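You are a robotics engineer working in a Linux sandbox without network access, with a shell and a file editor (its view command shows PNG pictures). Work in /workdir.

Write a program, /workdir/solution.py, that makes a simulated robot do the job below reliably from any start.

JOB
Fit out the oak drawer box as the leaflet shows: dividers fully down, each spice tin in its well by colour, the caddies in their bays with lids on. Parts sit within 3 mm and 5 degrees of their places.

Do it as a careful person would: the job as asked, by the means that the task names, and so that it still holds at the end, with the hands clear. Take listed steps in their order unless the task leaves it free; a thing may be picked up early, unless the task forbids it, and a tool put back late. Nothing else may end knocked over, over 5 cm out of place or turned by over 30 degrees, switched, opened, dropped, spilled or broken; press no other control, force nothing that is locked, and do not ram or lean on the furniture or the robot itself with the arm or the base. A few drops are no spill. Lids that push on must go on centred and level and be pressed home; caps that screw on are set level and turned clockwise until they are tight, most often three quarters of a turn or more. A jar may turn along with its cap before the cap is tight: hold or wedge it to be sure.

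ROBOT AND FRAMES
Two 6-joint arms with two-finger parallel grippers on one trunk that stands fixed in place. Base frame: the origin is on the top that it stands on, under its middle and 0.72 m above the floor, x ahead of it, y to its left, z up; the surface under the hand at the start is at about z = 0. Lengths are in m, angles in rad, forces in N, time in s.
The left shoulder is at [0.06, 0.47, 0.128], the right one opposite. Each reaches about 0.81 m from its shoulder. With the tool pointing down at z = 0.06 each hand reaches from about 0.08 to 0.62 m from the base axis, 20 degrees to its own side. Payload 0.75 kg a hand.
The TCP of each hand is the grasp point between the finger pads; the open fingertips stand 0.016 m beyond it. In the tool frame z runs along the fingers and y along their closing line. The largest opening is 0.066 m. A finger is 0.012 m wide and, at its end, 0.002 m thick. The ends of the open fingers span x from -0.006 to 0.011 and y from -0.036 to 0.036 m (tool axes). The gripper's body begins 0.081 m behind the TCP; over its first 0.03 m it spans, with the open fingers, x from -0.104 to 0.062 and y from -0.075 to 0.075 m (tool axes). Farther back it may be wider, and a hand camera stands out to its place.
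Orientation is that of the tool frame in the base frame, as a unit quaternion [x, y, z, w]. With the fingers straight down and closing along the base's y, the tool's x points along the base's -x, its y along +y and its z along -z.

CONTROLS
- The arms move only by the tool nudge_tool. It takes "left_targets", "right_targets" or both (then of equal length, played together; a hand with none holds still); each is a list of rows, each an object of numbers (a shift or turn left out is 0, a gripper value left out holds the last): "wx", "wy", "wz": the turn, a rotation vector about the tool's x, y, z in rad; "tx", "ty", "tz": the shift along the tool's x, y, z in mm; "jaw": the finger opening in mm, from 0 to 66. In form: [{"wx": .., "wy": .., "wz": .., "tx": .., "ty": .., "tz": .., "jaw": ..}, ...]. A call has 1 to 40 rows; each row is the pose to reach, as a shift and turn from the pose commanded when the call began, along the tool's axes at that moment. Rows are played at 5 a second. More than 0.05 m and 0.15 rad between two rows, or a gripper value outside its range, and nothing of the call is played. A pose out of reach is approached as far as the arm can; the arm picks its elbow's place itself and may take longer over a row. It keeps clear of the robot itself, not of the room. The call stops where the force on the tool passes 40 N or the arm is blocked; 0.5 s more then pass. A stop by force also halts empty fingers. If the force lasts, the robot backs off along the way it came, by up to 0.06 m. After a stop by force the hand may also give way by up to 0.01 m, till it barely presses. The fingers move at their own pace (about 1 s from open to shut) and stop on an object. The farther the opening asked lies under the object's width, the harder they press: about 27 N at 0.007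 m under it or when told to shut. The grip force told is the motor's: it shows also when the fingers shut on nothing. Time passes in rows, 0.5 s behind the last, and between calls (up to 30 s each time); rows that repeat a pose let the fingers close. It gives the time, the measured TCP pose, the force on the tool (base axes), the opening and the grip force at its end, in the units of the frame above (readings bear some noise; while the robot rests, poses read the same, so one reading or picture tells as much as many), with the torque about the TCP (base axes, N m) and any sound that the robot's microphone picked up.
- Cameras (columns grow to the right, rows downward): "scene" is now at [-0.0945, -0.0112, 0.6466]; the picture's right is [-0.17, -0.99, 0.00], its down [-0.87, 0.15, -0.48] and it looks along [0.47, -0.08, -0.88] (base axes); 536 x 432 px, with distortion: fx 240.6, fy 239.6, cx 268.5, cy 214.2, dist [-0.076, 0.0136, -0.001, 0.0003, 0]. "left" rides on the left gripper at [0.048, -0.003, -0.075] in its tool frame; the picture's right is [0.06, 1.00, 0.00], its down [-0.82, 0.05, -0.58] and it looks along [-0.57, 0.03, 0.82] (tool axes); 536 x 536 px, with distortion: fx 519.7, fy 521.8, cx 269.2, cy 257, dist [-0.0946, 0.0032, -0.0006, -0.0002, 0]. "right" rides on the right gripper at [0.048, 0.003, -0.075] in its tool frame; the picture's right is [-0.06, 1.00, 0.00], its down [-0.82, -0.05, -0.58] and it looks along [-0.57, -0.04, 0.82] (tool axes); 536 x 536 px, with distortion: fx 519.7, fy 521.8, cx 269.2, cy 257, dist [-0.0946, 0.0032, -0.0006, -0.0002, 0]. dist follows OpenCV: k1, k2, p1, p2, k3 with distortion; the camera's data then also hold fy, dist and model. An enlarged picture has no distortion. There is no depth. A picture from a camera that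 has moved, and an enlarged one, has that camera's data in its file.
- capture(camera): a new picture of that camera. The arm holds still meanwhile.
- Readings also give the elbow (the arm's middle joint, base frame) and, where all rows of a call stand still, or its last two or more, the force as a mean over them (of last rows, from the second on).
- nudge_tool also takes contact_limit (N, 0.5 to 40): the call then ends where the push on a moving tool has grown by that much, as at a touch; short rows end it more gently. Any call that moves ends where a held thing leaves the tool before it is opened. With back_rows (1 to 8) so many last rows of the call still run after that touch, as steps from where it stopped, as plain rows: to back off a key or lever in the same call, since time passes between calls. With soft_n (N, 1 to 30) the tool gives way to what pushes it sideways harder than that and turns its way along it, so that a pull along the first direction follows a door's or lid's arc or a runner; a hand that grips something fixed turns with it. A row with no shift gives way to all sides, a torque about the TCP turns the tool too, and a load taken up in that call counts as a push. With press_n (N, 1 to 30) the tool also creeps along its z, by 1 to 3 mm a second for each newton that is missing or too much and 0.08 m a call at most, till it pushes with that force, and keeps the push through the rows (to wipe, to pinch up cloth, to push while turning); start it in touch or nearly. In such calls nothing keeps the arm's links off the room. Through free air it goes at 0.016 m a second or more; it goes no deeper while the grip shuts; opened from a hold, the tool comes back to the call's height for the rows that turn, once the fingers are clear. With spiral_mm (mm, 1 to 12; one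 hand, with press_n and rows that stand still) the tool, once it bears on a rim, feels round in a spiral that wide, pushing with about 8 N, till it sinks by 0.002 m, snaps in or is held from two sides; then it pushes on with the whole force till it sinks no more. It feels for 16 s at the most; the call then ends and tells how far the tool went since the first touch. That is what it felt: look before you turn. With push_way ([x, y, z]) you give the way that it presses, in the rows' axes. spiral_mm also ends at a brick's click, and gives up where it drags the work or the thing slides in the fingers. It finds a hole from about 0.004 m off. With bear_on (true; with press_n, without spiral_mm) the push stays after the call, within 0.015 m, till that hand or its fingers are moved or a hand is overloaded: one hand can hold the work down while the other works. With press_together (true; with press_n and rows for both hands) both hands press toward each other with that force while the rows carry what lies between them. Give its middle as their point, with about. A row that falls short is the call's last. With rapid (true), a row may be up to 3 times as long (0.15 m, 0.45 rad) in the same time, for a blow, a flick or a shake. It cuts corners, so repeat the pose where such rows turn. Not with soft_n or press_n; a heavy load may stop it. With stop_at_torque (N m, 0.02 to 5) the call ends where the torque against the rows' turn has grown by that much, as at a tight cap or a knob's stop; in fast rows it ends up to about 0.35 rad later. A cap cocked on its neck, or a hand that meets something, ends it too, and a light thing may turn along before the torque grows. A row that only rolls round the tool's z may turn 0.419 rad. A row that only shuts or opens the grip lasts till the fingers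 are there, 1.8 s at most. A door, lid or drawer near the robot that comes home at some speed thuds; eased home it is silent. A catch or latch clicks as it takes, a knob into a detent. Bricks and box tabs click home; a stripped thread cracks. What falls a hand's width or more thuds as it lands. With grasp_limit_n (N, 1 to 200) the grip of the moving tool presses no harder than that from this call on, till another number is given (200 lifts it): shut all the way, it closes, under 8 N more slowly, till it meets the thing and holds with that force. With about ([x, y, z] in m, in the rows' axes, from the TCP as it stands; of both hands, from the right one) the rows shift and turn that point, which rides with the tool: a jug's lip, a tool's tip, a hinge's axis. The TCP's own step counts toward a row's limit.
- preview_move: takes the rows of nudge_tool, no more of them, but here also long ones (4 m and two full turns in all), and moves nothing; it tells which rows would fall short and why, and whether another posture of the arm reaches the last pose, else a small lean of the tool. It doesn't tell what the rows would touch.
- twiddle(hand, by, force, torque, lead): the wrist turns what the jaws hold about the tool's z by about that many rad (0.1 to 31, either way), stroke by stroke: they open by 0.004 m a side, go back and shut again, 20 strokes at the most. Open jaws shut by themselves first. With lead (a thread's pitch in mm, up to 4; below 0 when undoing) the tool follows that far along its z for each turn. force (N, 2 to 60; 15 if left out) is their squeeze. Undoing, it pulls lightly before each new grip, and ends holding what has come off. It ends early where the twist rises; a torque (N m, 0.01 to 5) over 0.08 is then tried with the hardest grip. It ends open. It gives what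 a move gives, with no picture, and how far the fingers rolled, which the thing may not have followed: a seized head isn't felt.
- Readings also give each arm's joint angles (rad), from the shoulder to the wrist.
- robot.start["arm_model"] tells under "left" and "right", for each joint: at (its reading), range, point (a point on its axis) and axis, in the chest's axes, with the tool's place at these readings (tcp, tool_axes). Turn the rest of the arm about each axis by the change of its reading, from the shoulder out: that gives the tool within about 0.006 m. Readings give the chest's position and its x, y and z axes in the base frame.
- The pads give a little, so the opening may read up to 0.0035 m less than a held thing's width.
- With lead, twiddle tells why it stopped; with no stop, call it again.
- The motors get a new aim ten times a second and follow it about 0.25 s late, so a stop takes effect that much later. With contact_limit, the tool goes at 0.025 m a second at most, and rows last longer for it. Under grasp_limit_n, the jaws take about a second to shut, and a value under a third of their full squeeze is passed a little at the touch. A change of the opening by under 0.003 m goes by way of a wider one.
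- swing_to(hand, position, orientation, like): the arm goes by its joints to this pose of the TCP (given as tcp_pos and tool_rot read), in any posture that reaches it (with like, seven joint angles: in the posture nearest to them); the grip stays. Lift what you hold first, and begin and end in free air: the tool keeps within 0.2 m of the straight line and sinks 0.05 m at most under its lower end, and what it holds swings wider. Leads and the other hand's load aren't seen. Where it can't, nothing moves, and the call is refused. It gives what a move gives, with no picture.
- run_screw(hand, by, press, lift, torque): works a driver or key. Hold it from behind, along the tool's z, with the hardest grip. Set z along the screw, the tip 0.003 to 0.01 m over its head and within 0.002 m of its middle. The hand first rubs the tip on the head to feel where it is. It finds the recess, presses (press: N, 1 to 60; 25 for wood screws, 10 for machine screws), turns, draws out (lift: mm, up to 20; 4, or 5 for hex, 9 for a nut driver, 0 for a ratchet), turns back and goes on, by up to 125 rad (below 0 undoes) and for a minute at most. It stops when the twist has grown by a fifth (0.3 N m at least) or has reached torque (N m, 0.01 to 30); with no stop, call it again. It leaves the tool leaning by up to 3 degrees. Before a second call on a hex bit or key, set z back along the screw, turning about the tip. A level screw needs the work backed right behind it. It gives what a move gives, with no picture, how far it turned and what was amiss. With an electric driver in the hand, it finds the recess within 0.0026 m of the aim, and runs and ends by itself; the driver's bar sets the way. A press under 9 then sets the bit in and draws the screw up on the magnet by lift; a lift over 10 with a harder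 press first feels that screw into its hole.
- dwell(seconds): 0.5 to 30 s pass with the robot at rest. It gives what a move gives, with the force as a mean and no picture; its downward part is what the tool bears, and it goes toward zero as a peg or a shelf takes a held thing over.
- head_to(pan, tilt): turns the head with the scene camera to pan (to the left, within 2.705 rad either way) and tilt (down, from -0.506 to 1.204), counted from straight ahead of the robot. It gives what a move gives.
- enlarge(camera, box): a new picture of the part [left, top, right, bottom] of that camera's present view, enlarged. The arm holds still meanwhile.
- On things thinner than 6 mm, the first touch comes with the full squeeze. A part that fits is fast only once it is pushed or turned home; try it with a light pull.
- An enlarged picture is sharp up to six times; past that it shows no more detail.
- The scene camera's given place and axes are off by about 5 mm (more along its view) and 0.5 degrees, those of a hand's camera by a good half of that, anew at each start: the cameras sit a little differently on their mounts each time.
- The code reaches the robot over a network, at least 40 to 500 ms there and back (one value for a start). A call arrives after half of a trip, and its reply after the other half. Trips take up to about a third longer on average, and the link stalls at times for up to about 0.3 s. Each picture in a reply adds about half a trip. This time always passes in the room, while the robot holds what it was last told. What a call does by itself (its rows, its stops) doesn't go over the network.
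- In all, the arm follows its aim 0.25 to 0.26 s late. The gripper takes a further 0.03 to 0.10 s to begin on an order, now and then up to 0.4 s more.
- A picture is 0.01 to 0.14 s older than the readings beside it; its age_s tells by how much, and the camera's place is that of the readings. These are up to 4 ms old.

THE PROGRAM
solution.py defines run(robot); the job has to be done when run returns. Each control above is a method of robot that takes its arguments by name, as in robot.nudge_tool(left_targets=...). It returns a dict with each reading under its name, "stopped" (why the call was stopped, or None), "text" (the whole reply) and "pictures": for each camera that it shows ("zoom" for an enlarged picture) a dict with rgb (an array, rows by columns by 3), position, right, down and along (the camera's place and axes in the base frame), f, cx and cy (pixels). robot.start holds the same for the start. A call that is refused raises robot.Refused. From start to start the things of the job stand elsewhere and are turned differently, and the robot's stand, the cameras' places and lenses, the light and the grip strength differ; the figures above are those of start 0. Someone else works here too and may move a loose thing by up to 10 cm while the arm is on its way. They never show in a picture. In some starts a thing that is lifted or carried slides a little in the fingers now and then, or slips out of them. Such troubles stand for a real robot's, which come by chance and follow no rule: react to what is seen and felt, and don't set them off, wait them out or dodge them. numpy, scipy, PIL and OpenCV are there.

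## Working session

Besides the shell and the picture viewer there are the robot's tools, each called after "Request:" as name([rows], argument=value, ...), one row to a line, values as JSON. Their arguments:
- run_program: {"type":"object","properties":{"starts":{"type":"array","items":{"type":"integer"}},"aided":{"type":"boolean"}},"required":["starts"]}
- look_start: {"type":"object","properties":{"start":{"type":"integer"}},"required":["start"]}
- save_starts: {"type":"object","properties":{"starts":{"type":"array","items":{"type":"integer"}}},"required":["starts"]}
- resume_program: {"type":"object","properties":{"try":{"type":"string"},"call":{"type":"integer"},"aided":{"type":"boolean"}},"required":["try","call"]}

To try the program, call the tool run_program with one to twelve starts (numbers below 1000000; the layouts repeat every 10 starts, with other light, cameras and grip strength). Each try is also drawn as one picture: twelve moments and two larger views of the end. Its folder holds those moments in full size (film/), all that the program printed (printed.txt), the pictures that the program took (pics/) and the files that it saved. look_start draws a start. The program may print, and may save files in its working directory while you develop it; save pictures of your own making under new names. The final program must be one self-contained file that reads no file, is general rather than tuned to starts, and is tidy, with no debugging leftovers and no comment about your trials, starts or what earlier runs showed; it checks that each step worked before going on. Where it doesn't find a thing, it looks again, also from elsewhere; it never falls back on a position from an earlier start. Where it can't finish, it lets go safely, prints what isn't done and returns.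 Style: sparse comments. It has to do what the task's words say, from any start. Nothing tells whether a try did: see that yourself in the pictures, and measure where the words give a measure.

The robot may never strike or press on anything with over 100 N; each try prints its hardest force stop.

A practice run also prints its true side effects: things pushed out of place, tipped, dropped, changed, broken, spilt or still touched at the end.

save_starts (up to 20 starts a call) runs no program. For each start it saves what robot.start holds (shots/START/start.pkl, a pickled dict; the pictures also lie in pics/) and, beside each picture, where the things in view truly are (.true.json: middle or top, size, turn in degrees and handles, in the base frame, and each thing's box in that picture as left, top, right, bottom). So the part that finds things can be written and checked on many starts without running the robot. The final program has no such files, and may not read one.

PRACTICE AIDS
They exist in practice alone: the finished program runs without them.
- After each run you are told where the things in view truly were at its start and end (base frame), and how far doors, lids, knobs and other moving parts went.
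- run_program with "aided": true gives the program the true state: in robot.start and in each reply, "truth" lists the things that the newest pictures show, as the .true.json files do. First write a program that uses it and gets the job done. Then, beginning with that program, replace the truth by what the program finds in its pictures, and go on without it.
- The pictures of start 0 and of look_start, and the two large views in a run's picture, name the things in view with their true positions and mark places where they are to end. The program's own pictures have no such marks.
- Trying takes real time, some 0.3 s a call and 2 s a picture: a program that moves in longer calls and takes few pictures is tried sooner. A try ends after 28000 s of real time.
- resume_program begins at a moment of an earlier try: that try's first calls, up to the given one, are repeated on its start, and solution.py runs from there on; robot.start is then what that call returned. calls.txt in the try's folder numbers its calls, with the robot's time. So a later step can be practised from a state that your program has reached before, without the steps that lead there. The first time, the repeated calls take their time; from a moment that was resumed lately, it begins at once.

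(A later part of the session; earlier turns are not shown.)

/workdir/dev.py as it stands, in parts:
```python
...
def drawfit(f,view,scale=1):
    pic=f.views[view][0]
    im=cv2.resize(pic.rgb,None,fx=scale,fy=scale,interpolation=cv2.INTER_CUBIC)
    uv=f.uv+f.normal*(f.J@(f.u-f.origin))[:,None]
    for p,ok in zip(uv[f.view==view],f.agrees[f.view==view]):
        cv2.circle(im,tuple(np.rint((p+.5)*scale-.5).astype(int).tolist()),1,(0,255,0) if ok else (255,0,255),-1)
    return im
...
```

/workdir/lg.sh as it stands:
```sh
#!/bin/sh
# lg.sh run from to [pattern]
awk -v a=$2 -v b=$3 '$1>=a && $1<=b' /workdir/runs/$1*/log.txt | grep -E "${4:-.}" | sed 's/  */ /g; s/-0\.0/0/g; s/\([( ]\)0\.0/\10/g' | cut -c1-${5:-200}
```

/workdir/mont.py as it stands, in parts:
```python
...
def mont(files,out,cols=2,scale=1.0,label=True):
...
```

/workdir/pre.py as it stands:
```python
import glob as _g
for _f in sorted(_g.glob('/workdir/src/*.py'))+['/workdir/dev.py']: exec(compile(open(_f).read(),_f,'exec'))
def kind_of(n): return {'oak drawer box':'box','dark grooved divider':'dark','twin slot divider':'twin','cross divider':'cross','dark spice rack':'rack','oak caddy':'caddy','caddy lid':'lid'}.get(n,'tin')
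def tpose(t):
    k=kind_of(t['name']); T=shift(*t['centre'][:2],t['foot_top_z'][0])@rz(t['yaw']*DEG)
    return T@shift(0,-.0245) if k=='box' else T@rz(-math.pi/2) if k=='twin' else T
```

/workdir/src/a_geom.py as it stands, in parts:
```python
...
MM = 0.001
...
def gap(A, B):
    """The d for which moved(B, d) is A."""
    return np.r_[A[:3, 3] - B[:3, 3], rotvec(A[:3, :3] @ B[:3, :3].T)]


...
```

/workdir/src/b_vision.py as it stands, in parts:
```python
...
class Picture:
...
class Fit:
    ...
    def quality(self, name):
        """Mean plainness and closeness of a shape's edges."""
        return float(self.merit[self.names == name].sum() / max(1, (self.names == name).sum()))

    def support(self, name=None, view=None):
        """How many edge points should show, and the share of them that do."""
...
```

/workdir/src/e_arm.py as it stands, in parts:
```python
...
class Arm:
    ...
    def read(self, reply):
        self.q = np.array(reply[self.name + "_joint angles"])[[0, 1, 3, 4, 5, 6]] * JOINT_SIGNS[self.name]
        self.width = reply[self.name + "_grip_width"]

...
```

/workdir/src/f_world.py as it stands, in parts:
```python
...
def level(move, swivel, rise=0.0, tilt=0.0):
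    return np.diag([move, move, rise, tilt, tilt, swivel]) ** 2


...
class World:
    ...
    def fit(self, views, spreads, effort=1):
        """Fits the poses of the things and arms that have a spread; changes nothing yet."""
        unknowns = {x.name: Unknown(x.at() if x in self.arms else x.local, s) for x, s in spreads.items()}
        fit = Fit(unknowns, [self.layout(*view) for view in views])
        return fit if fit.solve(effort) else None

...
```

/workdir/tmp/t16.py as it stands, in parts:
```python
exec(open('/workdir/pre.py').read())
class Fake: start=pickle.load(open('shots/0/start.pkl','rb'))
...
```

View /workdir/tmp/a.png

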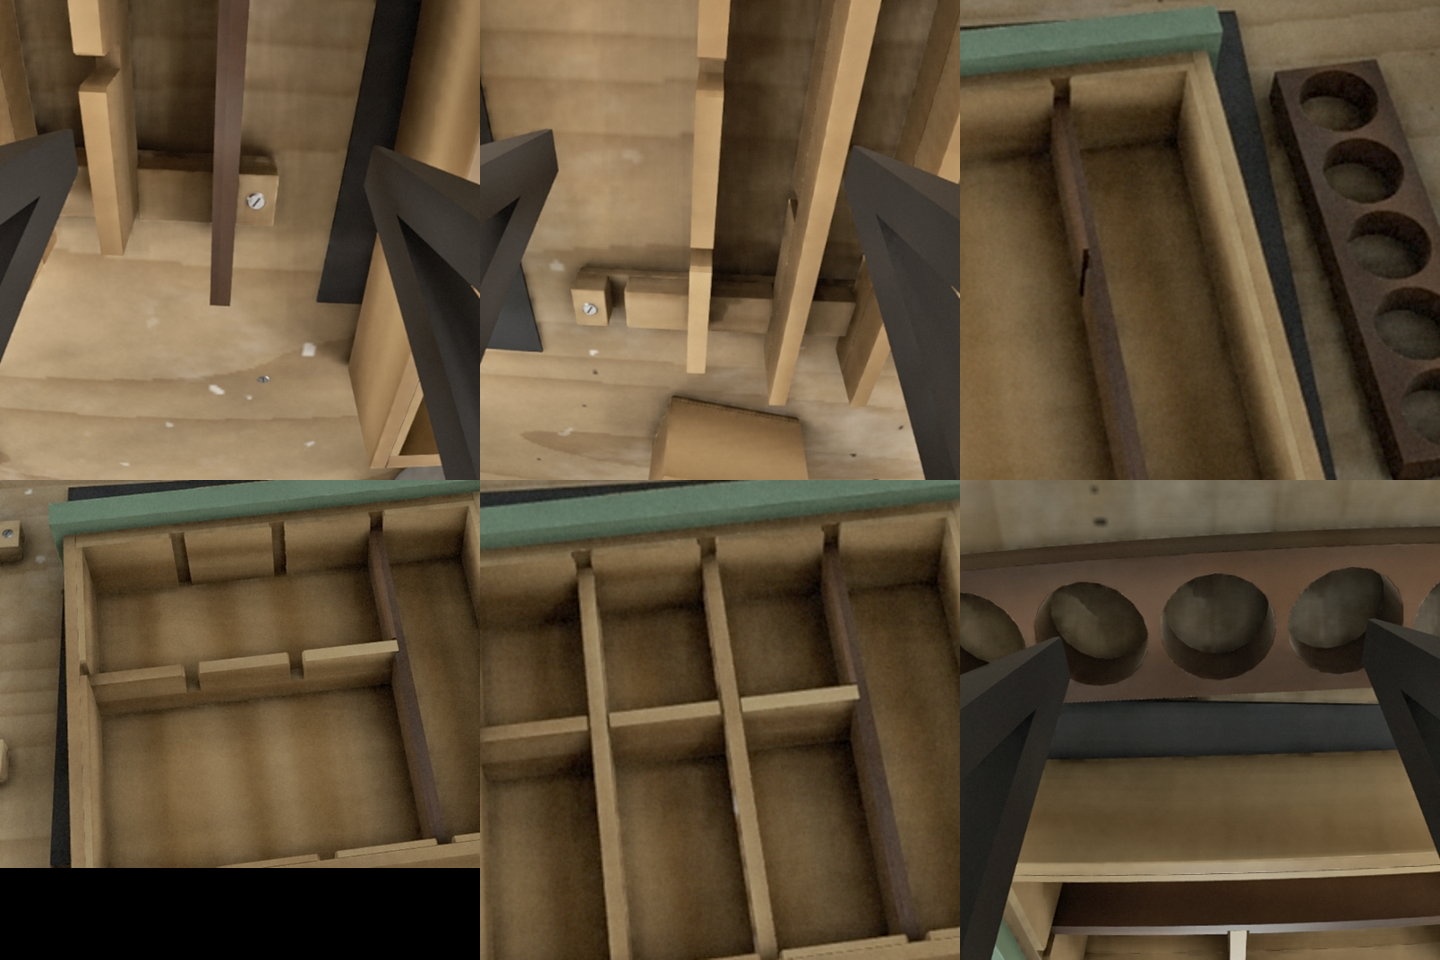

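```bash
cd /workdir && cat >> pre.py <<'E'
class FakeRobot: start=pickle.load(open('/workdir/shots/0/start.pkl','rb'))
def unpic(d):
    p=Picture(dict(rgb=cv2.imdecode(d['png'],1),position=d['cam'][:3,3],right=d['cam'][:3,0],down=d['cam'][:3,1],along=d['cam'][:3,2],f=d['focal'][0],fy=d['focal'][1],cx=d['centre'][0]+.5,cy=d['centre'][1]+.5,dist=d['dist'])); return p
def replay(run,n):
    st,views,spreads,effort,truth=pickle.load(open(glob.glob(f'/workdir/runs/{run}/f{n:03d}.pkl')[0],'rb'))
    w=World(FakeRobot()); N={x.name:x for x in w.arms+[w.box,w.stand]+w.parts}; w.N=N; w.tint=st['tint']; w.truth=truth
    w.head=Picture(FakeRobot.start['pictures']['scene']); w.head.cam=st['head']
    for k,(p,l,d,g) in st['things'].items(): t=N[k]; t.parent=N.get(p); t.local=l; t.done=d; t.goal=g
    for k,d in st['arms'].items(): N[k].__dict__.update(d)
    return w,[(unpic(v[0]),)+tuple(N[a] for a in v[1:]) for v in views],{N[k]:s for k,s in spreads.items()},effort
E
./lg.sh 008_start2 119 152 'fit' | tail -8; cat > tmp/t17.py <<'E'
exec(open('/workdir/pre.py').read())
ims=[]
for n in (37,43):
    w,v,sp,e=replay('008_start2',n); t=[x for x in sp if x.kind=='cross'][0]
    f=w.fit(v,sp,e); ims.append(drawfit(f,0,2)[:,250:800]); t.local=t.goal
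    f=w.fit(v,{t:level(.1*MM,.001,.1*MM,.001),w.box:sp[w.box]},0); print(f.support(t.name),f.quality(t.name),f.quality('box')); ims.append(drawfit(f,0,2)[:,250:800])
    f=w.fit(v,{t:level(.25*MM,.002,3*MM,.01),w.box:sp[w.box]},2); print(f.support(t.name),f.quality(t.name),gap(f.poses[t.name],t.goal)*1e3)
mont(ims[2:],'tmp/a.png',2)
E
python tmp/t17.py
```

```text
 122 fit 36 left(0.3 0.3 0.5)(-0.1 0 -0.1) cross(0.3 0.1 -0.3)(-0.3 0.2 -0.1)[129:98 63:75 q71] box(0 0)(0)[45:91 387:91 q63] 0.2s
 126 fit 37 cross(-0.3 0 0.7)(-0.1 0.3 0)[95:83 q64] box(0 -0.1)(0)[561:91 q64] 0.1s
 128 fit 38 left(0.3 0 0)(0 -0.1 0) cross(-0.2 0 0)(0 0 0)[116:100 q70] 0s
 135 fit 39 left(0.8 -0.1 -0.7)(0.1 0 0) cross(-0.8 0.2 0.2)(-0.3 0.4 -0.1)[131:98 56:75 q63] box(0 0)(0)[37:95 373:92 q66] 0.2s
 142 fit 40 left(0.1 -0.1 -0.3)(0.1 0 0) cross(-0.2 0.1 0)(-0.1 -0.1 0)[131:98 56:77 q66] box(0 0)(0)[40:98 376:94 q65] 0.2s
 145 fit 41 left(0.4 0 -0.4)(0 -0.1 0) cross(-0.4 0.1 -0.2)(-0.1 -0.4 0)[131:99 54:85 q68] box(0.1 0)(0)[37:89 389:93 q64] 0.2s
 148 fit 42 left(0.1 0.1 0)(0 0.1 0) cross(-0.1 0 -0.3)(0 -0.3 -0.2)[130:95 41:71 q72] box(0 0)(0)[9:33 427:94 q63] 0.2s
 152 fit 43 cross(0.1 0.1 1.3)(0.2 0.2 -0.1)[97:70 q63] box(0 -0.1)(0)[594:93 q65] 0.1s
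(94, 0.8617021276595744) 0.5910421671996948 0.627130284279472
(95, 0.7894736842105263) 0.6213140943640963 [-0.24 -0.    1.8  -0.22  1.24  0.09]
(94, 0.7127659574468085) 0.5817129112613858 0.6379498676076346
(96, 0.7291666666666666) 0.6402502316981585 [ 0.16 -0.01  0.19 -2.06  5.72  0.48]
```

View /workdir/tmp/a.png

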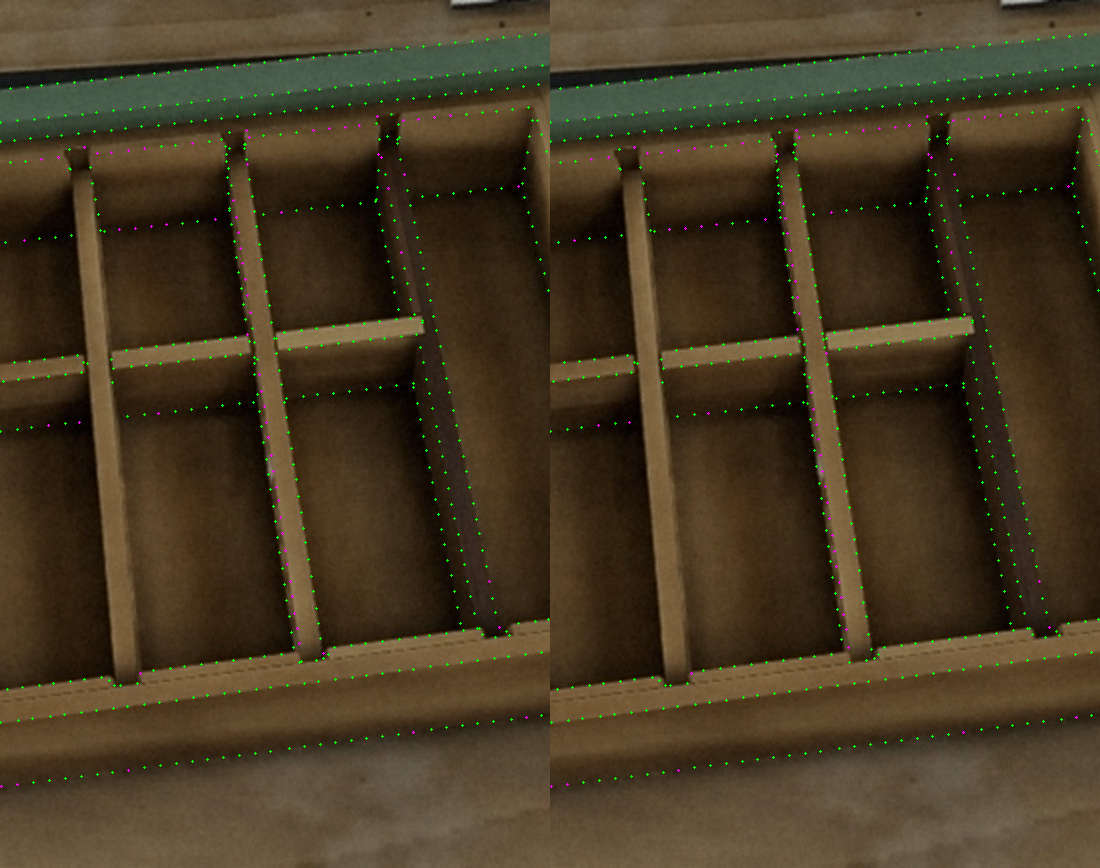

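```bash
cd /workdir && ./lg.sh 008_start2 197 203 'fit|move|grip'; ./lg.sh 008_start2 222 224 'fit|move'; ./lg.sh 008_start2 245 247 'fit|move'; grep -A14 STOPPED runs/008_start2/log.txt | head -16 | cut -c1-150 | tr '\n' ' '
```

```text
 197 fit 54 right(-0.5 0.4 2.2)(-0.4 0.3 0) black(-0.1 -1.0 0)(0 0 0)[91:89 q68] 0.1s
 198 r move 2 err (0.6 -1.0 0.5)(-0.1 0 0.1) q (-3 -2 1 -1 3 -4) F (0 -0 -0) w61.6
 199 r move 4 err (-0.2 0.1 1.0)(-0.1 0.1 -0.1) q (-1 -1 -3 2 6 0) F (1 0 0) w61.6
 200 r grip 28.0 -> 38.5 33N
 201 r move 24 err (-1.0 -1.5 8.0)(0.7 -0.6 -0.1) q (-1 -23 10 1 -4 2) F (-6 -5 -3) w38.5
 203 fit 55 right(0.4 -0.1 -0.8)(0 0 -0.2) black(1.7 -0.2 -0.1)(0.2 0.6 0)[113:94 48:73 q63] box(0.1 0)(0)[117:84 224:94 q62] 0.2s
 222 r move 36 err (-1.6 0.2 0.6)(0.1 0 0.1) q (3 -4 4 1 -2 2) F (-1 -1 -2) w38.2
 224 fit 61 right(0.8 -0.1 1.0)(-0.4 -0.2 -0.2) white(0.5 -0.1 0.3)(0.1 0.2 0)[118:97 38:74 q68] box(0.1 -0.1)(0)[174:80 87:87 q61] 0.6s
 245 r move 21 err (0.2 -1.3 0.7)(0.1 0.1 -0.2) q (-3 -4 3 2 1 0) F (1 1 0) w38.2
 247 fit 67 right(0 -0.3 -0.3)(0 -0.1 -0.1) green(0.8 -0.2 -0.9)(0.2 0.2 0)[133:97 37:70 q67] box(0.1 -0.1)(0)[271:94 161:91 q64] 0.3s
 267 STOPPED time_s: 563.0 left_tcp_pos: [0.1959, 0.5188, 0.26] left_tool_rot: [0.001, 1.0, -0.011, -0.019] left_ft_force: [0.2, 0.5, -0.1] left_torque: [-0.02, 0.01, 0.0] left_grip_width: 0.0133 left_grip_force: 0.1 left_joint angles: [-0.354, -0.674, 0.0, 2.044, 0.009, 1.815, -0.354] left_elbow: [-0.072, 0.4211, 0.4] right_tcp_pos: [0.2187, -0.3855, 0.1505] right_tool_rot: [-0.149, 0.977, -0.023, -0.15] righ  267 Traceback (most recent call last):   File "solution.py", line 1598, in run     try: _run(_Rec(robot)) 
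```

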